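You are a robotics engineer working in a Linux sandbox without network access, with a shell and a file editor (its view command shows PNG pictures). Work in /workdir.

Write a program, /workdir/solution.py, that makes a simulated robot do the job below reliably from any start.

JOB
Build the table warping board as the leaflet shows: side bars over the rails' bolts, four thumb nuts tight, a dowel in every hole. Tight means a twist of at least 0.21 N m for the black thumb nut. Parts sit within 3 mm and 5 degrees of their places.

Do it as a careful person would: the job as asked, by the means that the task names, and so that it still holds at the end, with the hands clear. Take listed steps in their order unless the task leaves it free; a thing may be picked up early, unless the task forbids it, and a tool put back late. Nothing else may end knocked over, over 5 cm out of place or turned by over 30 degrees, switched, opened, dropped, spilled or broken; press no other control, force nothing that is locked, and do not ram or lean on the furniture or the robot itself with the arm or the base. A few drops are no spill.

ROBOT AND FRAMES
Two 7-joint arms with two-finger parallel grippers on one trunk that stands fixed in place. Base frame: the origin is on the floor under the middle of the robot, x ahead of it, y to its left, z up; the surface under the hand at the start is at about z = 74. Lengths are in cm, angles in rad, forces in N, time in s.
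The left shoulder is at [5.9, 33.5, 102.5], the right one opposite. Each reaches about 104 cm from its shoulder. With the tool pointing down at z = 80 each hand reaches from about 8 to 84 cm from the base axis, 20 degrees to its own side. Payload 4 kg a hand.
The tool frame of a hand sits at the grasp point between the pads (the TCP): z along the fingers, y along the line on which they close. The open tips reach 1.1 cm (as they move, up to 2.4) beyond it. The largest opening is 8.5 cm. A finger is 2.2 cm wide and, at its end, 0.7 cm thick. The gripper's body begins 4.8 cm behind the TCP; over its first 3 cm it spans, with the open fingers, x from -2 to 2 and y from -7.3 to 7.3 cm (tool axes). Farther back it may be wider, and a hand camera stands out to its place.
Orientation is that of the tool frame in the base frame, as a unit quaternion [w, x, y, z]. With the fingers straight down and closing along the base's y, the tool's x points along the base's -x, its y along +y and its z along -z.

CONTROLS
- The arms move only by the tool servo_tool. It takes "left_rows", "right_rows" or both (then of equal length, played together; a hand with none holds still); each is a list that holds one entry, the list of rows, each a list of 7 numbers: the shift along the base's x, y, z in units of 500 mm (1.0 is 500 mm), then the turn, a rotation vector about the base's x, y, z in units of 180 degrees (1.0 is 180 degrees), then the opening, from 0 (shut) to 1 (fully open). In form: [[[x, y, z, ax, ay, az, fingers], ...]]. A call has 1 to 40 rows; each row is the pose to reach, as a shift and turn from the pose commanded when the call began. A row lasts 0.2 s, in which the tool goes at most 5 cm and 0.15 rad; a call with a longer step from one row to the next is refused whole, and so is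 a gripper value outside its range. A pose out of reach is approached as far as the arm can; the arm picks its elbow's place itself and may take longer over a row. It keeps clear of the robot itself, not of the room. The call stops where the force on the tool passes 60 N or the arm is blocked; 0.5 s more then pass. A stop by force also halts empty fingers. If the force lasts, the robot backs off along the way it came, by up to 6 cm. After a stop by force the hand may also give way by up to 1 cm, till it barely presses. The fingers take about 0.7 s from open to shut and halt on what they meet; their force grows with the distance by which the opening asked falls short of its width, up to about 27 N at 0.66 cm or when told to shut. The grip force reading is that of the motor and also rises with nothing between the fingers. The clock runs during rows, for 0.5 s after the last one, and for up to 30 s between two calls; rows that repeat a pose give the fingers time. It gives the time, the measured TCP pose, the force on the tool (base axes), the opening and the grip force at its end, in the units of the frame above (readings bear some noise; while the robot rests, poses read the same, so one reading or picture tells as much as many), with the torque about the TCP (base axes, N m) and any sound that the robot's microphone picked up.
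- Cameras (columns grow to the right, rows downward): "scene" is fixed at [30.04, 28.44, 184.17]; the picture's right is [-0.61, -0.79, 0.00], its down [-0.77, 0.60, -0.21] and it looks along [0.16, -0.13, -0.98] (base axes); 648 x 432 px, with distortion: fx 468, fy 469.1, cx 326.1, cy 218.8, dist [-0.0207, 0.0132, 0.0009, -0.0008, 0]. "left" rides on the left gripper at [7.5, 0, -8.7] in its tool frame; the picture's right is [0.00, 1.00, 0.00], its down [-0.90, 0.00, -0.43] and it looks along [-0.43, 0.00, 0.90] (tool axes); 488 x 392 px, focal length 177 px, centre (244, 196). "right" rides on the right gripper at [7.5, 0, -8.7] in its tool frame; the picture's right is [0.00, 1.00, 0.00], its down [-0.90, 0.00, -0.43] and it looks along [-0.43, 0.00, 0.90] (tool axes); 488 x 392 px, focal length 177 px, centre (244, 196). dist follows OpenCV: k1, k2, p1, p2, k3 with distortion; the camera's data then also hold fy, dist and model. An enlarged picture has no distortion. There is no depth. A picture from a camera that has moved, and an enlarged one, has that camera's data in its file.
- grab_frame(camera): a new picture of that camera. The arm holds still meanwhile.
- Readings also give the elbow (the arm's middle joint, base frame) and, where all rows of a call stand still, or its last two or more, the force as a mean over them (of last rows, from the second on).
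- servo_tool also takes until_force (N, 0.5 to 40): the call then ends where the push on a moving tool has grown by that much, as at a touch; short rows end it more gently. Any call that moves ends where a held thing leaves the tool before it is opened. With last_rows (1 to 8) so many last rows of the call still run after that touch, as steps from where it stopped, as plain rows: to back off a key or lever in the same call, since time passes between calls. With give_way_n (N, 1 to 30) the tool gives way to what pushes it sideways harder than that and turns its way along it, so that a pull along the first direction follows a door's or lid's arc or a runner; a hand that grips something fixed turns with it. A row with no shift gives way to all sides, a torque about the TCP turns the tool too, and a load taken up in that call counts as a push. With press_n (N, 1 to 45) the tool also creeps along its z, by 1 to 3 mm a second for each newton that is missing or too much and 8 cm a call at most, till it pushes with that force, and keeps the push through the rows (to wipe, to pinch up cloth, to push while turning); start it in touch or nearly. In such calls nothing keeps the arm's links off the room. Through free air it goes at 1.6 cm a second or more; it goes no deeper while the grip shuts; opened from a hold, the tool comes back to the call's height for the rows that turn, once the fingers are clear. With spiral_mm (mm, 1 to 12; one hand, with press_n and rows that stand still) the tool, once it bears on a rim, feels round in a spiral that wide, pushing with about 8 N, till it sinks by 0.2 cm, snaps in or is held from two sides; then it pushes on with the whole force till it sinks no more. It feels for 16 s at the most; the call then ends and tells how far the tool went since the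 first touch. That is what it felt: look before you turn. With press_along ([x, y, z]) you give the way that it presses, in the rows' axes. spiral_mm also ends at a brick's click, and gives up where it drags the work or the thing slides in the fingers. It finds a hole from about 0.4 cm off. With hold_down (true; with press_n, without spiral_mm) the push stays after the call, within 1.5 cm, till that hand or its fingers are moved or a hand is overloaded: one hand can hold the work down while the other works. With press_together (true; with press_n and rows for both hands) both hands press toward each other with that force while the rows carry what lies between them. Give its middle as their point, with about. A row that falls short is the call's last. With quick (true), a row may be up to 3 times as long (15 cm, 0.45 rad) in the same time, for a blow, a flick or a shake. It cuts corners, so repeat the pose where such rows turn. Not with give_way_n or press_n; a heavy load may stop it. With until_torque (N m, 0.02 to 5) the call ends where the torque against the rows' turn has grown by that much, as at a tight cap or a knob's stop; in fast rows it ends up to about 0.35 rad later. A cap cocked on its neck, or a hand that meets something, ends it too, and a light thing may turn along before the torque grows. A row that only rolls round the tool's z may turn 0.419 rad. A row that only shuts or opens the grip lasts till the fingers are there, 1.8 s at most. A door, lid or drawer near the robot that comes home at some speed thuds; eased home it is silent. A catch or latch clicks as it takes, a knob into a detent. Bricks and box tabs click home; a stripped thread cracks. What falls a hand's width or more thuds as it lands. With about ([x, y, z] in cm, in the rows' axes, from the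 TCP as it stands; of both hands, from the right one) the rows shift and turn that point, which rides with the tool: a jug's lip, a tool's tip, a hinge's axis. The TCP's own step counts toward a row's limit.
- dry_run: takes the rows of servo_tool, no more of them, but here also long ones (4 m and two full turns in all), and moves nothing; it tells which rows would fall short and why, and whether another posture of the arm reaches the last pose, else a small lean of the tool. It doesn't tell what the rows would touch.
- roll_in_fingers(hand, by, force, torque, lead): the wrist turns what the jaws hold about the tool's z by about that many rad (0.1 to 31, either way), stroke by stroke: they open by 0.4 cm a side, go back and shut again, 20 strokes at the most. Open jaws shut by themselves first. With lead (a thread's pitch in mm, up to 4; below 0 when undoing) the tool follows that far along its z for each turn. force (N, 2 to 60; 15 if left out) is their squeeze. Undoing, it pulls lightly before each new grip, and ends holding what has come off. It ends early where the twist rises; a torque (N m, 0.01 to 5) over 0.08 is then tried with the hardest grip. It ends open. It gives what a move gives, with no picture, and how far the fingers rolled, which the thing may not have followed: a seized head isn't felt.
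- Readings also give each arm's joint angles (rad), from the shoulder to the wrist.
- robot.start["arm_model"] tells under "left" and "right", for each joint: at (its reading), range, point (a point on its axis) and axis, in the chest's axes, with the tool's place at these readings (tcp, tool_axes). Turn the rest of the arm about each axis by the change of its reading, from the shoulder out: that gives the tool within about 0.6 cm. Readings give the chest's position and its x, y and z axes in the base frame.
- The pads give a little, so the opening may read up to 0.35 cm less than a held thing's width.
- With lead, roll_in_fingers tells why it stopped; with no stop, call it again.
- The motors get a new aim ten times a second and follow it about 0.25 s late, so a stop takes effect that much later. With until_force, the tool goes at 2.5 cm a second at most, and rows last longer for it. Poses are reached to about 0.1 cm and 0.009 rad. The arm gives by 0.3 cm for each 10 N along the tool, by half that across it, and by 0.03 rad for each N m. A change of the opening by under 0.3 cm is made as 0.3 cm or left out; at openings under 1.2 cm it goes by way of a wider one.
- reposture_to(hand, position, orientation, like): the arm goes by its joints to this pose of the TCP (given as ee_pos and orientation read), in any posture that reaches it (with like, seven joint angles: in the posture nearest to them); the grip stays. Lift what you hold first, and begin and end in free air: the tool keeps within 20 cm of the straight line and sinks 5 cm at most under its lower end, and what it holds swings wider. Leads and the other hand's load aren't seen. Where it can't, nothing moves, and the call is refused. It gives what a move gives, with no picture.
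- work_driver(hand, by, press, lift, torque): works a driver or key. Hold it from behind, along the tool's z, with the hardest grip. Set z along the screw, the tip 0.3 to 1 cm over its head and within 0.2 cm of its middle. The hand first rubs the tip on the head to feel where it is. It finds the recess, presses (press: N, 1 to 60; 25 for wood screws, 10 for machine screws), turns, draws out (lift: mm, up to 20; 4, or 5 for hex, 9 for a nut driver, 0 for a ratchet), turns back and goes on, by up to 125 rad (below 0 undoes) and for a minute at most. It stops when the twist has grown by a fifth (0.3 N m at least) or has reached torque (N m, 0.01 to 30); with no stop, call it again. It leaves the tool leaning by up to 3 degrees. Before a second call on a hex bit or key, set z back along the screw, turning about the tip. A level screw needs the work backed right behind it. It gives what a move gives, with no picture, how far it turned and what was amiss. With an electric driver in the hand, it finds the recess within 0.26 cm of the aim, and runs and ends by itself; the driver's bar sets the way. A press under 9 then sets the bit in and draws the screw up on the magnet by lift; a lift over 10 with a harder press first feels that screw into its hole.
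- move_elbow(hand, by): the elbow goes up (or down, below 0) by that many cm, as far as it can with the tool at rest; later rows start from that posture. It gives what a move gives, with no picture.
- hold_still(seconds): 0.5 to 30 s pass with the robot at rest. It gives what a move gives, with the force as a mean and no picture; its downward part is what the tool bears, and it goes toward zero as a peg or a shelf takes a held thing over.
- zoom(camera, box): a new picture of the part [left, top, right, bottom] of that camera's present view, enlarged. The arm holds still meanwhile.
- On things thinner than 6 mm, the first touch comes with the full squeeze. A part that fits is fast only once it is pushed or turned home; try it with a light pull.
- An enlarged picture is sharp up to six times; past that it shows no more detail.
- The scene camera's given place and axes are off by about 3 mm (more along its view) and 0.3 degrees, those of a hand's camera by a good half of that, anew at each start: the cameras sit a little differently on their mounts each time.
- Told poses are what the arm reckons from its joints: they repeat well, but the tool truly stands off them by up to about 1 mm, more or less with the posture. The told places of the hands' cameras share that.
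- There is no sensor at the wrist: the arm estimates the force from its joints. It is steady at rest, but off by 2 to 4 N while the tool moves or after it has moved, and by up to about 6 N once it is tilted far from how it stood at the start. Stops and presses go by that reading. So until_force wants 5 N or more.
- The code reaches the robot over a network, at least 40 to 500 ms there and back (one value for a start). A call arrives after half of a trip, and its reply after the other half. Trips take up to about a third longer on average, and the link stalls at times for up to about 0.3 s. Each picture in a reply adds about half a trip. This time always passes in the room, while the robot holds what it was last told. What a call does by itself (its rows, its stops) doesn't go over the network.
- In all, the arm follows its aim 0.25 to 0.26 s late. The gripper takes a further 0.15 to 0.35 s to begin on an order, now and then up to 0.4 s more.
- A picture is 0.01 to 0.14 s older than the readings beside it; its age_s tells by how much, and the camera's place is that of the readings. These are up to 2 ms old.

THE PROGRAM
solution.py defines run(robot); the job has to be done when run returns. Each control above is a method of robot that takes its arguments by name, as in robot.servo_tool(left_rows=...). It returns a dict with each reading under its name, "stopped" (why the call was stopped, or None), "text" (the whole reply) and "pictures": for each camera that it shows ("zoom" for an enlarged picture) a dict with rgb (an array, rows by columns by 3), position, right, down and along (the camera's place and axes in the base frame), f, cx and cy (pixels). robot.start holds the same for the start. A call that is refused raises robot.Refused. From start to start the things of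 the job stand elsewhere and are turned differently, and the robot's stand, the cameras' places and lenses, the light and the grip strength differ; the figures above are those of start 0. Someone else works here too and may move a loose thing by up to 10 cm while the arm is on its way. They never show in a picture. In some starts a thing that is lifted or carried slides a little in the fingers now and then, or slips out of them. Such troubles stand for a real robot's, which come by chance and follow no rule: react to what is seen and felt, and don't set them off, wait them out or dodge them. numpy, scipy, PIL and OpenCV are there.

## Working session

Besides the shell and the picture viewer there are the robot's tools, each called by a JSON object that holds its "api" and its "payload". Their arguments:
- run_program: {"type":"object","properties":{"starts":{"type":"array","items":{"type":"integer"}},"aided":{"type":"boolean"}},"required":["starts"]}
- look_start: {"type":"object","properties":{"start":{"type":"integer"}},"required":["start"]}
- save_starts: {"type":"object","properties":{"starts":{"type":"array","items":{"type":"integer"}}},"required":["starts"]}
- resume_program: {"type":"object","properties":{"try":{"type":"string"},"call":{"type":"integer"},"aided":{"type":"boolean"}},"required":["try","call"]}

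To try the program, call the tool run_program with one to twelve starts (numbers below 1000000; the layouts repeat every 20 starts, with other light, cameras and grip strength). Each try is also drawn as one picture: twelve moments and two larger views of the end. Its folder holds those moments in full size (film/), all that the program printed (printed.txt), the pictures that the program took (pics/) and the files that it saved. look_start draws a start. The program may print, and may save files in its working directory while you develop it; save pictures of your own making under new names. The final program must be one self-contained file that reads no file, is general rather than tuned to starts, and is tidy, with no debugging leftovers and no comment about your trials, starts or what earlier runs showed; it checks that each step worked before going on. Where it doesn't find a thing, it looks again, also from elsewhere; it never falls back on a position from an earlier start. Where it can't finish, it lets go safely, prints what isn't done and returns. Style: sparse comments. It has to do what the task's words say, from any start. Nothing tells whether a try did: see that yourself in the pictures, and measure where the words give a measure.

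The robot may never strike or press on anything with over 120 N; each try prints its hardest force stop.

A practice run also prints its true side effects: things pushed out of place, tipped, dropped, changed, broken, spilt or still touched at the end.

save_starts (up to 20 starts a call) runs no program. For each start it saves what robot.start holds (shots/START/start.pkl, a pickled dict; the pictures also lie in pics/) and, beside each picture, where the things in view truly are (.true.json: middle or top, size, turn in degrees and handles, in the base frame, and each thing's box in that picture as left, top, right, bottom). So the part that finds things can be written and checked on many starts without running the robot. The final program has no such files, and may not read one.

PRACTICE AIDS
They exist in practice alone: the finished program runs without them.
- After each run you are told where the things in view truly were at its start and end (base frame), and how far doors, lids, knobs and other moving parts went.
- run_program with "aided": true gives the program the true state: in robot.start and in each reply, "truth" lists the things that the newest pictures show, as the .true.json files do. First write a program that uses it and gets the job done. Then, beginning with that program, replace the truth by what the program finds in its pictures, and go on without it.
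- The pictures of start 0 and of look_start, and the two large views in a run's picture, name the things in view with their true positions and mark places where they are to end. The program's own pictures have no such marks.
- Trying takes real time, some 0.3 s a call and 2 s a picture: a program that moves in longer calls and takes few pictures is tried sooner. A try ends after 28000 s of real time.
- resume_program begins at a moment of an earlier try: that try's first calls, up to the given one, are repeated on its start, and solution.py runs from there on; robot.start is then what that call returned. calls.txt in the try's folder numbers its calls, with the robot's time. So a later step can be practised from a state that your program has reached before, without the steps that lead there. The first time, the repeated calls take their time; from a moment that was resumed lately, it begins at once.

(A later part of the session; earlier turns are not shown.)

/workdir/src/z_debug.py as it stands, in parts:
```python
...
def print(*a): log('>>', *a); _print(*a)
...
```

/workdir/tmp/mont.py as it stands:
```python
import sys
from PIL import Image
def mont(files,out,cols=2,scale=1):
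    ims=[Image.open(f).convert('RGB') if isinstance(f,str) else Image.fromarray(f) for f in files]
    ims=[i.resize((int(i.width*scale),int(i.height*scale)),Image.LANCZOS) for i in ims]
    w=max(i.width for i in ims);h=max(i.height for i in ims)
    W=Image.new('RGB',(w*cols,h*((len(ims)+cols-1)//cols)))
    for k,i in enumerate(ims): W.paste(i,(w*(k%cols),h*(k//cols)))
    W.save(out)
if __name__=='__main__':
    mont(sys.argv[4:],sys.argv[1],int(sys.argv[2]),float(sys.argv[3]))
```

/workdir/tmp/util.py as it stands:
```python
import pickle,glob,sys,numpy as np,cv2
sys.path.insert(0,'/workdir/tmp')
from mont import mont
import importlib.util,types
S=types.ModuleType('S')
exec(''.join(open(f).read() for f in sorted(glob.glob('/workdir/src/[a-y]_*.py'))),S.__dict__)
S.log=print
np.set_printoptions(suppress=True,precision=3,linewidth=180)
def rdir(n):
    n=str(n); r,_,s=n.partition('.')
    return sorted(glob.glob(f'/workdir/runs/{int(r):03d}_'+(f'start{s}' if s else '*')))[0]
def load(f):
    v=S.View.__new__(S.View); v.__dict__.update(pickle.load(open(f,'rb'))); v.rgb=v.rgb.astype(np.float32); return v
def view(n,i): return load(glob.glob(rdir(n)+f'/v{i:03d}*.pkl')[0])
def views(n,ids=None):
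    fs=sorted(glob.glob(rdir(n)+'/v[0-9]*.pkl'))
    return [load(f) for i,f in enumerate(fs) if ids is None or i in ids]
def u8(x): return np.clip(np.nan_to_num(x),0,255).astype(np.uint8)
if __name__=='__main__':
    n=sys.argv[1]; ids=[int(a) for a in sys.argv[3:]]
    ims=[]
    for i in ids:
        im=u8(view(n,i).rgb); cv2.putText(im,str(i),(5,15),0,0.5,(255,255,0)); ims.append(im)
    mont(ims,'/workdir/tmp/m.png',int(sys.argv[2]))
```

{"api": "run_program", "payload": {"starts": [1,2,3,4,6,8,9,10], "aided": true}}

```text
start 1: the program ran to its end; ended at 1816 s after 591 calls; force stops 0; side effects: none; picture: runs/027_start1/film.png
truly, at the start (base frame, cm): head rail middle [49.5, 9.5, 75.7], turned -102.0 degrees; foot rail middle [40.9, 36.2, 76.3], turned 3.0 degrees; side bar middle [40.6, 43.2, 75.8], turned -87.0 degrees; side bar middle [46.4, 51.6, 75.8], turned 84.0 degrees; birch dowel middle [39.5, -15.7, 80.3], turned -90.0 degrees; birch dowel middle [39.5, -20.2, 80.3], turned -90.0 degrees; birch dowel middle [39.5, -24.7, 80.3], turned -90.0 degrees; birch dowel middle [39.5, -29.2, 80.3], turned -90.0 degrees; birch dowel middle [44.0, -15.7, 80.3], turned -90.0 degrees; birch dowel middle [44.0, -20.2, 80.3], turned -90.0 degrees; birch dowel middle [44.0, -24.7, 80.3], turned -90.0 degrees; birch dowel middle [44.0, -29.2, 80.3], turned -90.0 degrees; birch dowel middle [48.5, -15.7, 80.3], turned -90.0 degrees; birch dowel middle [48.5, -20.2, 80.3], turned -90.0 degrees; birch dowel middle [48.5, -24.7, 80.3], turned -90.0 degrees; birch dowel middle [48.5, -29.2, 80.3], turned -90.0 degrees
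truly, at the end (base frame, cm): head rail middle [49.5, 9.7, 75.7], turned -90.0 degrees; foot rail middle [25.5, 9.6, 75.7], turned -90.0 degrees; side bar middle [37.5, -6.4, 75.2], turned -90.0 degrees; side bar middle [37.5, 25.6, 75.2], turned 90.0 degrees; birch dowel middle [49.4, 9.7, 80.1], turned -73.0 degrees; birch dowel middle [25.5, 1.5, 80.1], turned -50.0 degrees; birch dowel middle [40.5, 1.2, 74.6], turned 153.0 degrees; birch dowel middle [39.7, 25.7, 80.1], turned -36.0 degrees; birch dowel middle [49.4, 14.7, 80.1], turned -67.0 degrees; birch dowel middle [41.5, 14.1, 74.6], turned -24.0 degrees; birch dowel middle [35.6, -11.9, 74.6], turned 86.0 degrees; birch dowel middle [35.2, 25.6, 80.1], turned -33.0 degrees; birch dowel middle [49.4, 19.7, 80.1], turned -62.0 degrees; birch dowel middle [44.1, 25.7, 80.1], turned -49.0 degrees; birch dowel middle [45.6, -8.5, 77.0], turned 15.0 degrees; birch dowel middle [48.5, -29.2, 80.3], turned -90.0 degrees

start 2: the program ran to its end; ended at 1693 s after 656 calls; force stops 0; side effects: none; picture: runs/027_start2/film.png
truly, at the start (base frame, cm): head rail middle [49.5, 16.9, 75.7], turned -94.0 degrees; foot rail middle [40.3, 45.5, 76.3], turned 8.0 degrees; side bar middle [39.3, 52.5, 75.8], turned -82.0 degrees; side bar middle [38.4, 59.4, 75.8], turned -82.0 degrees; birch dowel middle [39.5, -5.7, 80.3], turned -90.0 degrees; birch dowel middle [39.5, -10.2, 80.3], turned -90.0 degrees; birch dowel middle [39.5, -14.7, 80.3], turned -90.0 degrees; birch dowel middle [39.5, -19.2, 80.3], turned -90.0 degrees; birch dowel middle [44.0, -5.7, 80.3], turned -90.0 degrees; birch dowel middle [44.0, -10.2, 80.3], turned -90.0 degrees; birch dowel middle [44.0,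 -14.7, 80.3], turned -90.0 degrees; birch dowel middle [44.0, -19.2, 80.3], turned -90.0 degrees; birch dowel middle [48.5, -5.7, 80.3], turned -90.0 degrees; birch dowel middle [48.5, -10.2, 80.3], turned -90.0 degrees; birch dowel middle [48.5, -14.7, 80.3], turned -90.0 degrees; birch dowel middle [48.5, -19.2, 80.3], turned -90.0 degrees
truly, at the end (base frame, cm): head rail middle [55.1, 19.9, 75.7], turned -91.0 degrees; foot rail middle [31.1, 19.8, 75.7], turned -91.0 degrees; side bar middle [42.9, 3.9, 75.2], turned -90.0 degrees; side bar middle [43.4, 35.8, 75.2], turned -90.0 degrees; birch dowel middle [46.0, 3.3, 77.0], turned -175.0 degrees; birch dowel middle [55.1, 19.9, 80.1], turned -51.0 degrees; birch dowel middle [47.8, 18.2, 74.6], turned 34.0 degrees; birch dowel middle [36.7, 35.9, 80.1], turned -29.0 degrees; birch dowel middle [55.1, 24.9, 80.1], turned -54.0 degrees; birch dowel middle [63.6, 16.6, 74.6], turned -179.0 degrees; birch dowel middle [29.4, 16.8, 77.0], turned 4.0 degrees; birch dowel middle [41.1, 35.8, 80.1], turned -32.0 degrees; birch dowel middle [55.2, 29.8, 80.1], turned -52.0 degrees; birch dowel middle [49.6, 17.8, 74.6], turned 33.0 degrees; birch dowel middle [31.0, 11.8, 80.1], turned -53.0 degrees; birch dowel middle [45.5, 35.8, 80.1], turned -35.0 degrees

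start 3: the program ran to its end; ended at 1637 s after 605 calls; force stops 0; side effects: none; picture: runs/027_start3/film.png
truly, at the start (base frame, cm): head rail middle [57.4, 15.7, 75.7], turned -108.0 degrees; foot rail middle [46.7, 40.6, 76.3], turned 3.0 degrees; side bar middle [46.3, 47.6, 75.8], turned -87.0 degrees; side bar middle [47.0, 56.8, 75.8], turned -77.0 degrees; birch dowel middle [44.6, -10.0, 80.3], turned -90.0 degrees; birch dowel middle [44.6, -14.5, 80.3], turned -90.0 degrees; birch dowel middle [44.6, -19.0, 80.3], turned -90.0 degrees; birch dowel middle [44.6, -23.5, 80.3], turned -90.0 degrees; birch dowel middle [49.1, -10.0, 80.3], turned -90.0 degrees; birch dowel middle [49.1, -14.5, 80.3], turned -90.0 degrees; birch dowel middle [49.1, -19.0, 80.3], turned -90.0 degrees; birch dowel middle [49.1, -23.5, 80.3], turned -90.0 degrees; birch dowel middle [53.6, -10.0, 80.3], turned -90.0 degrees; birch dowel middle [53.6, -14.5, 80.3], turned -90.0 degrees; birch dowel middle [53.6, -19.0, 80.3], turned -90.0 degrees; birch dowel middle [53.6, -23.5, 80.3], turned -90.0 degrees
truly, at the end (base frame, cm): head rail middle [57.5, 15.6, 75.7], turned -90.0 degrees; foot rail middle [33.5, 15.5, 75.7], turned -90.0 degrees; side bar middle [45.4, -0.4, 75.2], turned -90.0 degrees; side bar middle [45.5, 31.6, 75.2], turned -90.0 degrees; birch dowel middle [57.4, 15.6, 80.1], turned -60.0 degrees; birch dowel middle [33.5, 7.5, 80.1], turned -61.0 degrees; birch dowel middle [42.9, 21.2, 74.6], turned 3.0 degrees; birch dowel middle [38.9, 31.5, 80.1], turned -41.0 degrees; birch dowel middle [57.5, 20.6, 80.1], turned -58.0 degrees; birch dowel middle [47.7, 31.6, 80.1], turned -45.0 degrees; birch dowel middle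 [44.5, 20.6, 74.6], turned 3.0 degrees; birch dowel middle [49.1, -23.5, 80.3], turned -90.0 degrees; birch dowel middle [57.5, 25.6, 80.1], turned -57.0 degrees; birch dowel middle [52.1, 31.6, 80.1], turned -48.0 degrees; birch dowel middle [43.3, 31.6, 80.1], turned -44.0 degrees; birch dowel middle [72.6, -19.5, 74.6], turned -3.0 degrees

start 4: the program ran to its end; ended at 1971 s after 668 calls; force stops 0; side effects: none; picture: runs/027_start4/film.png
truly, at the start (base frame, cm): head rail middle [57.4, 14.1, 75.7], turned 79.0 degrees; foot rail middle [54.9, 41.4, 76.3], turned -1.0 degrees; side bar middle [55.1, 48.4, 75.8], turned -91.0 degrees; side bar middle [55.2, 55.4, 75.8], turned -91.0 degrees; birch dowel middle [49.5, -10.7, 80.3], turned -90.0 degrees; birch dowel middle [49.5, -15.2, 80.3], turned -90.0 degrees; birch dowel middle [49.5, -19.7, 80.3], turned -90.0 degrees; birch dowel middle [49.5, -24.2, 80.3], turned -90.0 degrees; birch dowel middle [54.0, -10.7, 80.3], turned -90.0 degrees; birch dowel middle [54.0, -15.2, 80.3], turned -90.0 degrees; birch dowel middle [54.0, -19.7, 80.3], turned -90.0 degrees; birch dowel middle [54.0, -24.2, 80.3], turned -90.0 degrees; birch dowel middle [58.5, -10.7, 80.3], turned -90.0 degrees; birch dowel middle [58.5, -15.2, 80.3], turned -90.0 degrees; birch dowel middle [58.5, -19.7, 80.3], turned -90.0 degrees; birch dowel middle [58.5, -24.2, 80.3], turned -90.0 degrees
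truly, at the end (base frame, cm): head rail middle [57.4, 14.1, 75.7], turned -92.0 degrees; foot rail middle [33.4, 14.8, 75.7], turned -92.0 degrees; side bar middle [44.9, -1.6, 75.2], turned -92.0 degrees; side bar middle [45.9, 30.5, 75.2], turned -92.0 degrees; birch dowel middle [53.4, 28.5, 77.0], turned -145.0 degrees; birch dowel middle [38.9, 5.2, 74.6], turned -144.0 degrees; birch dowel middle [33.2, 6.7, 80.1], turned -51.0 degrees; birch dowel middle [44.4, 10.8, 74.6], turned -22.0 degrees; birch dowel middle [51.9, 7.6, 74.6], turned -168.0 degrees; birch dowel middle [57.5, 19.1, 80.1], turned -61.0 degrees; birch dowel middle [39.2, 30.6, 80.1], turned -43.0 degrees; birch dowel middle [56.3, -11.1, 77.0], turned 1.0 degrees; birch dowel middle [57.6, 24.1, 80.1], turned -61.0 degrees; birch dowel middle [52.1, 13.4, 74.6], turned 13.0 degrees; birch dowel middle [57.4, 14.1, 80.1], turned -62.0 degrees; birch dowel middle [43.7, 30.5, 80.1], turned -40.0 degrees

start 6: the program ran to its end; ended at 1570 s after 528 calls; force stops 0; side effects: none; picture: runs/027_start6/film.png
truly, at the start (base frame, cm): head rail middle [54.9, 7.1, 75.7], turned -84.0 degrees; foot rail middle [45.8, 36.0, 76.3], turned 2.0 degrees; side bar middle [45.5, 43.1, 75.8], turned -88.0 degrees; side bar middle [45.3, 50.1, 75.8], turned -88.0 degrees; birch dowel middle [44.5, -15.7, 80.3], turned -90.0 degrees; birch dowel middle [44.5, -20.2, 80.3], turned -90.0 degrees; birch dowel middle [44.5, -24.7, 80.3], turned -90.0 degrees; birch dowel middle [44.5, -29.2, 80.3], turned -90.0 degrees; birch dowel middle [49.0, -15.7, 80.3], turned -90.0 degrees; birch dowel middle [49.0, -20.2, 80.3], turned -90.0 degrees; birch dowel middle [49.0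, -24.7, 80.3], turned -90.0 degrees; birch dowel middle [49.0, -29.2, 80.3], turned -90.0 degrees; birch dowel middle [53.5, -15.7, 80.3], turned -90.0 degrees; birch dowel middle [53.5, -20.2, 80.3], turned -90.0 degrees; birch dowel middle [53.5, -24.7, 80.3], turned -90.0 degrees; birch dowel middle [53.5, -29.2, 80.3], turned -90.0 degrees
truly, at the end (base frame, cm): head rail middle [55.0, 9.7, 75.7], turned -91.0 degrees; foot rail middle [31.1, 9.8, 75.7], turned -91.0 degrees; side bar middle [42.8, -6.3, 75.2], turned -91.0 degrees; side bar middle [43.3, 25.7, 75.2], turned -90.0 degrees; birch dowel middle [44.5, -15.7, 80.3], turned -90.0 degrees; birch dowel middle [44.5, -20.2, 80.3], turned -90.0 degrees; birch dowel middle [44.5, -24.7, 80.3], turned -90.0 degrees; birch dowel middle [44.5, -29.2, 80.3], turned -90.0 degrees; birch dowel middle [55.1, 14.7, 80.1], turned -62.0 degrees; birch dowel middle [49.0, -20.2, 80.3], turned -90.0 degrees; birch dowel middle [49.0, -24.7, 80.3], turned -90.0 degrees; birch dowel middle [49.0, -29.2, 80.3], turned -90.0 degrees; birch dowel middle [55.1, 19.6, 80.1], turned -60.0 degrees; birch dowel middle [53.5, -20.2, 80.3], turned -90.0 degrees; birch dowel middle [53.5, -24.7, 80.3], turned -90.0 degrees; birch dowel middle [53.5, -29.2, 80.3], turned -90.0 degrees

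start 8: the program ran to its end; ended at 1487 s after 507 calls; force stops 0; side effects: none; picture: runs/027_start8/film.png
truly, at the start (base frame, cm): head rail middle [50.0, 22.9, 75.7], turned -89.0 degrees; foot rail middle [42.5, 50.9, 76.3], turned 3.0 degrees; side bar middle [42.2, 58.0, 75.8], turned -87.0 degrees; side bar middle [41.9, 65.0, 75.8], turned -87.0 degrees; birch dowel middle [40.7, -0.2, 80.3], turned -92.0 degrees; birch dowel middle [40.5, -4.7, 80.3], turned -92.0 degrees; birch dowel middle [40.3, -9.2, 80.3], turned -92.0 degrees; birch dowel middle [40.1, -13.7, 80.3], turned -92.0 degrees; birch dowel middle [45.1, -0.4, 80.3], turned -92.0 degrees; birch dowel middle [45.0, -4.9, 80.3], turned -92.0 degrees; birch dowel middle [44.8, -9.4, 80.3], turned -92.0 degrees; birch dowel middle [44.6, -13.9, 80.3], turned -92.0 degrees; birch dowel middle [49.6, -0.6, 80.3], turned -92.0 degrees; birch dowel middle [49.5, -5.1, 80.3], turned -92.0 degrees; birch dowel middle [49.3, -9.6, 80.3], turned -92.0 degrees; birch dowel middle [49.1, -14.1, 80.3], turned -92.0 degrees
truly, at the end (base frame, cm): head rail middle [53.9, 24.6, 75.7], turned -89.0 degrees; foot rail middle [30.0, 24.3, 75.7], turned -90.0 degrees; side bar middle [42.0, 8.4, 75.2], turned -89.0 degrees; side bar middle [41.8, 40.4, 75.2], turned -89.0 degrees; birch dowel middle [40.7, -0.2, 80.3], turned -92.0 degrees; birch dowel middle [40.5, -4.7, 80.3], turned -92.0 degrees; birch dowel middle [40.3, -9.2, 80.3], turned -92.0 degrees; birch dowel middle [40.1, -13.7, 80.3], turned -92.0 degrees; birch dowel middle [45.1, -0.4, 80.3], turned -92.0 degrees; birch dowel middle [45.0, -4.9, 80.3], turned -92.0 degrees; birch dowel middle [44.8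, -9.4, 80.3], turned -92.0 degrees; birch dowel middle [44.6, -13.9, 80.3], turned -92.0 degrees; birch dowel middle [49.6, -0.6, 80.3], turned -92.0 degrees; birch dowel middle [49.5, -5.1, 80.3], turned -92.0 degrees; birch dowel middle [49.3, -9.6, 80.3], turned -92.0 degrees; birch dowel middle [49.1, -14.1, 80.3], turned -92.0 degrees
Not done: the thumb nuts, the dowels (the left hand did not get where it should (out of reach)).

start 9: the program ran to its end; ended at 1671 s after 620 calls; force stops 0; side effects: none; picture: runs/027_start9/film.png
truly, at the start (base frame, cm): head rail middle [59.5, 11.0, 75.7], turned -115.0 degrees; foot rail middle [48.0, 41.3, 76.3], turned -3.0 degrees; side bar middle [48.3, 48.3, 75.8], turned -93.0 degrees; side bar middle [48.7, 55.3, 75.8], turned -93.0 degrees; birch dowel middle [49.5, -10.7, 80.3], turned -90.0 degrees; birch dowel middle [49.5, -15.2, 80.3], turned -90.0 degrees; birch dowel middle [49.5, -19.7, 80.3], turned -90.0 degrees; birch dowel middle [49.5, -24.2, 80.3], turned -90.0 degrees; birch dowel middle [54.0, -10.7, 80.3], turned -90.0 degrees; birch dowel middle [54.0, -15.2, 80.3], turned -90.0 degrees; birch dowel middle [54.0, -19.7, 80.3], turned -90.0 degrees; birch dowel middle [54.0, -24.2, 80.3], turned -90.0 degrees; birch dowel middle [58.5, -10.7, 80.3], turned -90.0 degrees; birch dowel middle [58.5, -15.2, 80.3], turned -90.0 degrees; birch dowel middle [58.5, -19.7, 80.3], turned -90.0 degrees; birch dowel middle [58.5, -24.2, 80.3], turned -90.0 degrees
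truly, at the end (base frame, cm): head rail middle [60.4, 14.5, 75.7], turned -90.0 degrees; foot rail middle [36.5, 14.5, 75.7], turned -90.0 degrees; side bar middle [48.4, -1.5, 75.2], turned -90.0 degrees; side bar middle [48.5, 30.5, 75.2], turned -90.0 degrees; birch dowel middle [60.4, 19.6, 80.1], turned -47.0 degrees; birch dowel middle [60.4, 14.6, 80.1], turned -44.0 degrees; birch dowel middle [40.9, 28.6, 77.0], turned 23.0 degrees; birch dowel middle [42.0, 30.5, 80.1], turned -41.0 degrees; birch dowel middle [60.4, 24.6, 80.1], turned -57.0 degrees; birch dowel middle [36.5, 6.4, 80.1], turned -58.0 degrees; birch dowel middle [45.5, 1.1, 74.6], turned -90.0 degrees; birch dowel middle [53.4, -3.1, 77.0], turned -3.0 degrees; birch dowel middle [39.9, 26.4, 76.3], turned 32.0 degrees; birch dowel middle [48.3, 6.3, 74.6], turned -140.0 degrees; birch dowel middle [46.3, 30.5, 80.1], turned -47.0 degrees; birch dowel middle [57.6, -3.1, 77.1], turned -12.0 degrees

start 10: the program ran to its end; ended at 1808 s after 642 calls; force stops 0; side effects: none; picture: runs/027_start10/film.png
truly, at the start (base frame, cm): head rail middle [50.3, 15.7, 75.7], turned -86.0 degrees; foot rail middle [42.2, 42.0, 76.3], turned 5.0 degrees; side bar middle [41.5, 49.0, 75.8], turned -85.0 degrees; side bar middle [40.1, 59.0, 75.8], turned 89.0 degrees; birch dowel middle [39.5, -10.7, 80.3], turned -90.0 degrees; birch dowel middle [39.5, -15.2, 80.3], turned -90.0 degrees; birch dowel middle [39.5, -19.7, 80.3], turned -90.0 degrees; birch dowel middle [39.5, -24.2, 80.3], turned -90.0 degrees; birch dowel middle [44.0, -10.7, 80.3], turned -90.0 degrees; birch dowel middle [44.0, -15.2, 80.3], turned -90.0 degrees; birch dowel middle [44.0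, -19.7, 80.3], turned -90.0 degrees; birch dowel middle [44.0, -24.2, 80.3], turned -90.0 degrees; birch dowel middle [48.5, -10.7, 80.3], turned -90.0 degrees; birch dowel middle [48.5, -15.2, 80.3], turned -90.0 degrees; birch dowel middle [48.5, -19.7, 80.3], turned -90.0 degrees; birch dowel middle [48.5, -24.2, 80.3], turned -90.0 degrees
truly, at the end (base frame, cm): head rail middle [50.5, 15.2, 75.7], turned -87.0 degrees; foot rail middle [26.6, 14.0, 75.7], turned -88.0 degrees; side bar middle [39.2, -1.3, 75.2], turned -87.0 degrees; side bar middle [37.9, 30.6, 75.2], turned 93.0 degrees; birch dowel middle [56.8, 15.9, 74.6], turned 173.0 degrees; birch dowel middle [26.8, 6.0, 80.1], turned -56.0 degrees; birch dowel middle [37.9, 27.2, 76.5], turned -154.0 degrees; birch dowel middle [44.4, 30.9, 80.1], turned -35.0 degrees; birch dowel middle [50.3, 20.2, 80.1], turned -57.0 degrees; birch dowel middle [31.2, 30.2, 80.1], turned -45.0 degrees; birch dowel middle [35.6, 30.5, 80.1], turned -41.0 degrees; birch dowel middle [31.2, -5.5, 76.5], turned 41.0 degrees; birch dowel middle [50.0, 25.2, 80.1], turned -54.0 degrees; birch dowel middle [50.5, 15.2, 80.1], turned -66.0 degrees; birch dowel middle [40.0, 30.7, 80.1], turned -43.0 degrees; birch dowel middle [28.2, -17.4, 75.2], turned 70.0 degrees
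```

```bash
cd /workdir
for s in 1 2 3 4 6 8 9 10; do echo "== $s: $(W=100 ./lg 027_start$s/ 2>/dev/null; grep -E 'TROUBLE|DROP T|unwound|spiral' runs/027_start$s/log.txt | cut -c1-90 | uniq -c | tr -s ' ' | tr '\n' ';')"; done 2>&1 | grep '^=='; grep -c 'left the tool' runs/027_*/log.txt | tr '\n' ' '
```

```text
== 1:  1 DROP Trouble('the dowel has moved');
== 2:  3 TROUBLE the load is not in the fingers; 1 spiral -0.029188930688818004;
== 3:  1 TROUBLE the thumb nut has moved; 1 DROP Trouble('the dowel has moved');
== 4:  1 spiral 1.0807732004125512; 1 spiral -0.0892267995874505; 1 spiral -0.2983238957589265;
== 6:  1 spiral [0.15 0.15 0. ]; 10 DROP Trouble('the dowel has moved');
== 8:  1 spiral -0.16112861552747404; 1 unwound [-2.2 -0.73 -1.13 1.53 -0.68 1.89 -2.2 ]; 1 unwound [-2.16 -0.66 -1.2 1.53 -0.63 1.83 -2.27]; 1 unwound [-2.13 -0.61 -1.26 1.53 -0.59 1.78 -2.34]; 1 TROUBLE the left hand did not get where it should (out of reach); 1 unwound [-2.15 -0.66 -1.19 1.53 -0.64 1.83 -2.27]; 1 unwound [-2.16 -0.67 -1.19 1.53 -0.64 1.83 -2.27]; 1 unwound [-2.16 -0.67 -1.18 1.54 -0.64 1.83 -2.27]; 1 TROUBLE the left hand did not get where it should (out of reach); 1 unwound [-2.16 -0.67 -1.2 1.53 -0.64 1.83 -2.27]; 2 unwound [-2.16 -0.67 -1.19 1.53 -0.64 1.84 -2.27]; 1 TROUBLE the left hand did not get where it should (out of reach); 1 unwound [-2.16 -0.66 -1.2 1.53 -0.63 1.83 -2.27]; 1 unwound [-2.16 -0.68 -1.18 1.53 -0.64 1.84 -2.26]; 1 unwound [-2.16 -0.67 -1.19 1.53 -0.64 1.84 -2.27]; 1 TROUBLE the left hand did not get where it should (out of reach); 1 unwound [-2.16 -0.67 -1.19 1.53 -0.64 1.83 -2.27]; 2 unwound [-2.12 -0.6 -1.26 1.53 -0.58 1.77 -2.35]; 1 unwound [-2.16 -0.67 -1.2 1.53 -0.64 1.83 -2.28]; 1 TROUBLE the left hand did not get where it should (out of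 reach); 1 unwound [-2.15 -0.65 -1.21 1.53 -0.63 1.82 -2.29]; 1 unwound [-2.16 -0.67 -1.19 1.53 -0.64 1.83 -2.27]; 1 unwound [-2.16 -0.66 -1.2 1.53 -0.63 1.83 -2.28]; 1 TROUBLE the left hand did not get where it should (out of reach); 1 unwound [-2.16 -0.66 -1.2 1.53 -0.63 1.83 -2.28]; 1 unwound [-2.16 -0.67 -1.19 1.53 -0.64 1.84 -2.27]; 1 unwound [-2.16 -0.67 -1.19 1.53 -0.64 1.83 -2.27]; 1 TROUBLE the left hand did not get where it should (out of reach); 1 unwound [-2.15 -0.66 -1.2 1.54 -0.63 1.82 -2.28]; 1 unwound [-2.16 -0.67 -1.19 1.53 -0.64 1.84 -2.27]; 1 unwound [-2.15 -0.66 -1.19 1.53 -0.63 1.83 -2.28]; 1 TROUBLE the left hand did not get where it should (out of reach); 1 unwound [-2.15 -0.66 -1.21 1.53 -0.63 1.82 -2.29];
== 9:  1 TROUBLE the thumb nut has moved;
== 10:  1 spiral -0.34991591878434747;
runs/027_start1/log.txt:0 runs/027_start10/log.txt:0 runs/027_start2/log.txt:3 runs/027_start3/log.txt:0 runs/027_start4/log.txt:0 runs/027_start6/log.txt:0 runs/027_start8/log.txt:0 runs/027_start9/log.txt:0 
```

```bash
cd /workdir && f=runs/027_start8/log.txt; n=$(grep -n 'unwound' $f | head -1 | cut -d: -f1); grep -n '\] l \[' $f | awk -F: -v n=$n '$1<n+22' | sed -E 's/F \[.*\] w/w/' | awk 'NR%12==0' | cut -c1-130 | tail -14; echo; sed -n "$((n-8)),$((n+14))p" $f | sed -E 's/F \[.*\] w/w/'| cut -c1-220;  echo; grep -B3 -A3 'TROUBLE' runs/027_start2/log.txt | sed -E 's/F \[.*\] w/w/' | cut -c1-150; grep -B4 'DROP T' runs/027_start6/log.txt runs/027_start1/log.txt runs/027_start3/log.txt -h| grep -E 'in rack|view' | sed -n '1,4p;21,24p'
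```

```text
45:  [71] l [37.11 57.81 93.48] [253.9  -0.2  17.3] w 8.52 j [-1.7  0.5 -1.1  2.   0.2  0.8 -0.8] 
73:  [107] l [53.9  24.99 77.53] [89.8  0.   0.2] w 4.0 j [-0.4  1.1 -1.1  1.7  1.1  1.1  0.5] 
93:  [135] l [42.48 50.93 77.76] [182.6  -0.3  -0. ] w 5.68 j [-1.   0.8 -0.8  2.   0.8  0.7 -0.4] 
114:  [168] l [30.03 25.2  77.18] [89.7 -0.1  0.1] w 5.64 j [-0.4  0.8 -1.   2.5  1.3  0.6 -0.1] 
131:  [187] l [29.9  24.95 82.23] [90.  -0.3  0. ] w 5.04 j [-0.5  0.6 -1.2  2.4  1.   0.7  0.1] 
153:  [222] l [42.03  8.88 78.34] [180.1  -0.1  -0. ] w 4.0 j [ 0.1  0.8 -0.7  1.9  0.7  0.7 -1.2] stopped in row 7 (left hand): t
171:  [264] l [29.93 24.18 82.12] [90.3 -0.3 -0.2] w 5.04 j [-0.3  0.5 -0.9  2.4  0.8  0.6  0.3] 
194:  [298] l [42.03 40.25 76.98] [180.3  -0.5  -0.1] w 5.04 j [-0.6  0.7 -0.5  2.1  0.7  0.5 -0.5] 
252:  [394] l [ 29.25 -14.79  77.44] [120.2   0.1  -0.1] w 2.68 j [-1.8 -0.9 -2.7  1.5 -0.5  0.8  0.3] 
272:  [429] l [ 39.98  33.37 112.03] [360.    0.2   0. ] w 4.0 j [-2.2 -0.7 -1.1  1.5 -0.7  1.9 -2.2] 
293:  [510] l [54.13  8.28 79.67] [221.8  -0.1  -0. ] w 4.2 j [-2.1 -1.2 -1.8  1.5 -1.2  1.4 -0.4] 

  [412] l [54.07  8.29 79.81] [152.7   0.4  -0.1] w 2.64 j [-2.4 -0.9 -2.5  1.5 -0.6  1.   0.5] stopped in row 3 (left hand): the force on the tool changed by as much as was asked; the commanded pose now lies on the row'
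nut down -0.452371006392704
  view 60
in hand [-0.    0.    0.05] 0.005 0.98 [-0.04 -0.01  1.99]
  [414] l [54.07  8.29 79.81] [152.7   0.4  -0.1] w 4.0 j [-2.4 -0.9 -2.5  1.5 -0.6  1.   0.5] 
  [415] l [54.    8.25 82.76] [152.6   0.4  -0.2] w 4.0 j [-2.4 -0.8 -2.5  1.5 -0.5  1.   0.5] 
  [420] l [ 40.06  33.35 112.  ] [179.7  -0.2  -0.3] w 4.0 j [-2.3 -0.1 -2.1  1.5 -0.1  1.5  0.2] 
  [429] l [ 39.98  33.37 112.03] [360.    0.2   0. ] w 4.0 j [-2.2 -0.7 -1.1  1.5 -0.7  1.9 -2.2] 
unwound [-2.2  -0.73 -1.13  1.53 -0.68  1.89 -2.2 ]
  [434] l [47.43 15.15 97.23] [192.5  -0.5  -0. ] w 8.52 j [-2.2 -0.6 -2.1  1.6 -0.5  1.3 -0.1] 
  [436] l [49.22 10.87 93.77] [152.5  -0.2   0.2] w 8.52 j [-2.2 -0.6 -2.3  1.5 -0.5  1.2  0.5] 
  view 61
nut 1 [54.07  8.3  78.39] 0.9
  [438] l [47.28 18.99 93.75] [152.6  -0.    0.4] w 8.52 j [-2.3 -0.5 -2.3  1.7 -0.4  1.1  0.6] 
  view 62
nut 2 [54.05  8.31 78.49] 0.01 0.9
on bolt [-0.04 -0.02  1.94]
  [442] l [ 39.99  33.39 111.94] [180.1  -0.    0.1] w 8.52 j [-2.3 -0.1 -2.1  1.5 -0.1  1.5  0.2] 
  [450] l [ 39.98  33.39 112.04] [359.8   0.1  -0.1] w 8.52 j [-2.2 -0.7 -1.2  1.5 -0.6  1.8 -2.3] 
unwound [-2.16 -0.66 -1.2   1.53 -0.63  1.83 -2.27]
  [455] l [54.07  8.34 81.59] [221.5  -0.3   0.2] w 4.24 j [-2.2 -1.  -2.2  1.5 -0.8  1.1 -0.6] 
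  [457] l [54.1   8.28 79.8 ] [221.6  -0.4   0.2] w 4.24 j [-2.2 -1.  -2.2  1.5 -0.9  1.1 -0.5] 
  [458] l [54.12  8.27 79.84] [221.5  -0.3   0.1] w 4.24 j [-2.2 -1.  -2.2  1.5 -0.9  1.1 -0.5] 

  [86] l [49.51 16.9  77.07] [85.4  0.1 -0.1] w 4.0 j [ 0.   0.8 -0.5  1.8  0.6  0.7  0.8] 
carry 6 [79.3, 79.3, 79.3, 79.3, 79.3, 79.3]
  [87] l [49.56 16.9  79.35] [85.5 -0.  -0.2] w 0.0 j [ 0.   0.8 -0.5  1.8  0.5  0.7  0.8] stopped in row 3 (left hand): the held thing left the tool;
TROUBLE the load is not in the fingers
  [89] l [49.53 16.87 90.52] [85.4 -0.  -0.2] w 0.0 j [-0.   0.6 -0.6  1.6  0.4  1.   0.9] 
  [92] l [48.05 17.09 92.4 ] [175.5  -0.1   0.2] w 0.0 j [ 0.2  0.5 -0.2  1.7  0.1  1.  -0.4] 
  view 23
--
carry 5 [79.3, 79.3, 79.3, 79.3, 79.3]
  [108] l [49.74 16.89 79.32] [85.2  0.   0. ] w 4.0 j [ 0.1  0.8 -0.5  1.8  0.5  0.7  0.9] 
  [109] l [54.93 19.47 79.22] [90.2 -0.1  0.2] w 2.97 j [ 0.   0.8 -0.4  1.6  0.4  0.8  0.9] stopped in row 4 (left hand): the held thing left the too
TROUBLE the load is not in the fingers
  [110] l [54.93 19.45 79.22] [90.1 -0.1  0.1] w 0.0 j [ 0.   0.8 -0.4  1.6  0.4  0.8  0.9] 
  [113] l [54.97 19.44 90.55] [90.1 -0.   0.2] w 0.0 j [-0.   0.7 -0.5  1.5  0.4  1.1  1. ] 
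  [116] l [53.43 19.49 92.39] [180.    0.2   0.1] w 0.0 j [ 0.2  0.5 -0.1  1.5  0.1  1.1 -0.3] 
--
carry 39 [79.3, 79.3, 79.2, 79.2, 79.2, 80.4, 81.8, 81.8, 81.8, 81.8, 81.8, 81.8, 80.5, 80.5, 80.5, 80.5, 80.5, 80.5, 80.5, 80.5, 80.5, 80.5, 80.5, 80
  [166] l [40.31 45.45 79.23] [187.8   0.   -0.1] w 4.0 j [-0.3  0.6  0.1  2.1 -0.1  0.5  0.3] 
  [168] l [39.01 33.3  81.81] [187.8   0.   -0.2] w 0.0 j [ 0.1  0.4  0.1  2.2 -0.1  0.5 -0. ] stopped in row 9 (left hand): the held thing left the t
TROUBLE the load is not in the fingers
  [170] l [38.97 33.29 90.5 ] [187.8   0.1   0. ] w 0.0 j [ 0.1  0.2  0.1  2.1 -0.   0.8 -0.1] 
  [172] l [53.54 19.53 92.46] [180.1   0.   -0.1] w 0.0 j [ 0.3  0.5  0.   1.5 -0.   1.1 -0.3] 
  view 35
  view 105
in rack [-0.75  0.52 -0.2 ] 0.225 [-0.78  0.48  0.  ] 0.008 0.09 0.26
  view 109
in rack [-0.75  0.53 -0.2 ] 0.2 [-0.77  0.52  0.  ] 0.007 0.09 0.29
  view 130
in rack [ 0.63  0.05 -0.2 ] 0.275 [ 0.62  0.23 -0.02] 0.016 0.73 0.38
  view 116
in rack [ 0.67  0.4  -0.2 ] 0.375 [ 0.64  0.46 -0.01] 0.042 0.74 0.37
```

```bash
cd /workdir && grep -E '^(rack|DOWEL)' runs/027_start6/log.txt | cut -c1-250 | head -6; cat > tmp/mm.py <<'E'
import sys
from util import *
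ims=[]
cols=int(sys.argv[1]); sc=float(sys.argv[2])
for a in sys.argv[3:]:
    r,i=a.split(':')
    for k in i.split(','):
        im=u8(view(r,int(k)).rgb); im=cv2.resize(im,None,fx=sc,fy=sc,interpolation=cv2.INTER_AREA); cv2.putText(im,f'{r}:{k}',(5,15),0,0.5,(255,255,0)); ims.append(im)
mont(ims,'/workdir/tmp/m.png',cols)
E
grep -B3 -A0 '^rack' runs/027_start6/log.txt | grep view; cd tmp; python3 mm.py 4 0.7 27.6:105,106 27.1:130 27.3:116
```

```text
rack 11 [[44.4, -15.7], [44.4, -20.2], [48.8, -15.8], [49.3, -20.3], [49.2, -24.6], [44.7, -24.6], [53.5, -16.1], [53.7, -20.4], [53.4, -24.8], [60.5, -15.7], [49.2, -29.0]]
rack 12 [[49.0, -15.7], [44.5, -15.6], [48.8, -20.1], [44.3, -20.2], [53.5, -15.7], [48.7, -24.8], [53.5, -20.1], [44.5, -24.6], [53.8, -24.6], [48.8, -29.1], [60.8, -15.8], [53.6, -29.0]]
DOWEL ('head', 0) left [ 53.53 -15.67  85.8 ] [133.91   0.  ] 164.12186214220958
DOWEL ('head', 1) left [ 48.97 -15.67  85.8 ] [131.02   0.  ] 158.83561947288908
DOWEL ('head', 2) right [ 60.85 -15.79  85.8 ] [197.76   0.  ] 221.15229775871418
DOWEL ('head', 2) right [ 60.85 -15.79  85.8 ] [197.76   0.  ] 221.15229775871418
  view 5
  view 6
  view 45
  view 46
```

View /workdir/tmp/m.png

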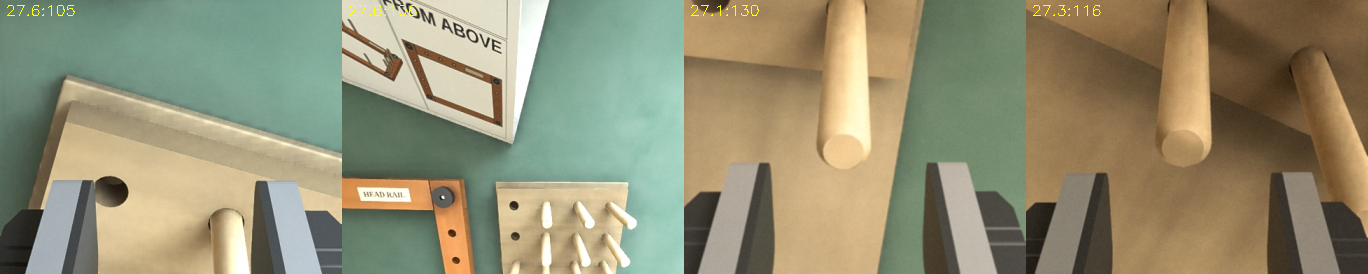

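```bash
cd /workdir/tmp && cat > dr.py <<'E'
from util import *
def drops():
    for d in sorted(glob.glob('/workdir/runs/027_start*')):
        s=d.split('start')[1]
        fs=sorted(glob.glob(d+'/drop*.pkl'))
        if s=='6': fs=fs[:1]
        for f in fs:
            D=pickle.load(open(f,'rb')); D['run']='27.'+s; D['id']=f[-6:-4]; yield D
if __name__=='__main__':
    ims=[];last={}
    for D in drops(): last[D['run']]=D
    for r,D in last.items():
        im=u8(view(r,D['first']+2).rgb); cv2.putText(im,r,(5,15),0,0.5,(255,255,0)); ims.append(im)
    ims.append(u8(view('27.6',45).rgb))
    mont(ims,'m.png',4); print(len(list(drops())))
    print([t for t in last['27.10']['truth'] if 'dowel' in str(t)][2])
E
python3 dr.py
```

```text
31
{'name': 'birch dowel', 'centre': [37.9, 27.2, 76.5], 'size': [1.2, 1.2, 11.0], 'yaw': -154.0, 'tilt': 68, 'foot_top_z': [73.7, 79.3]}
```

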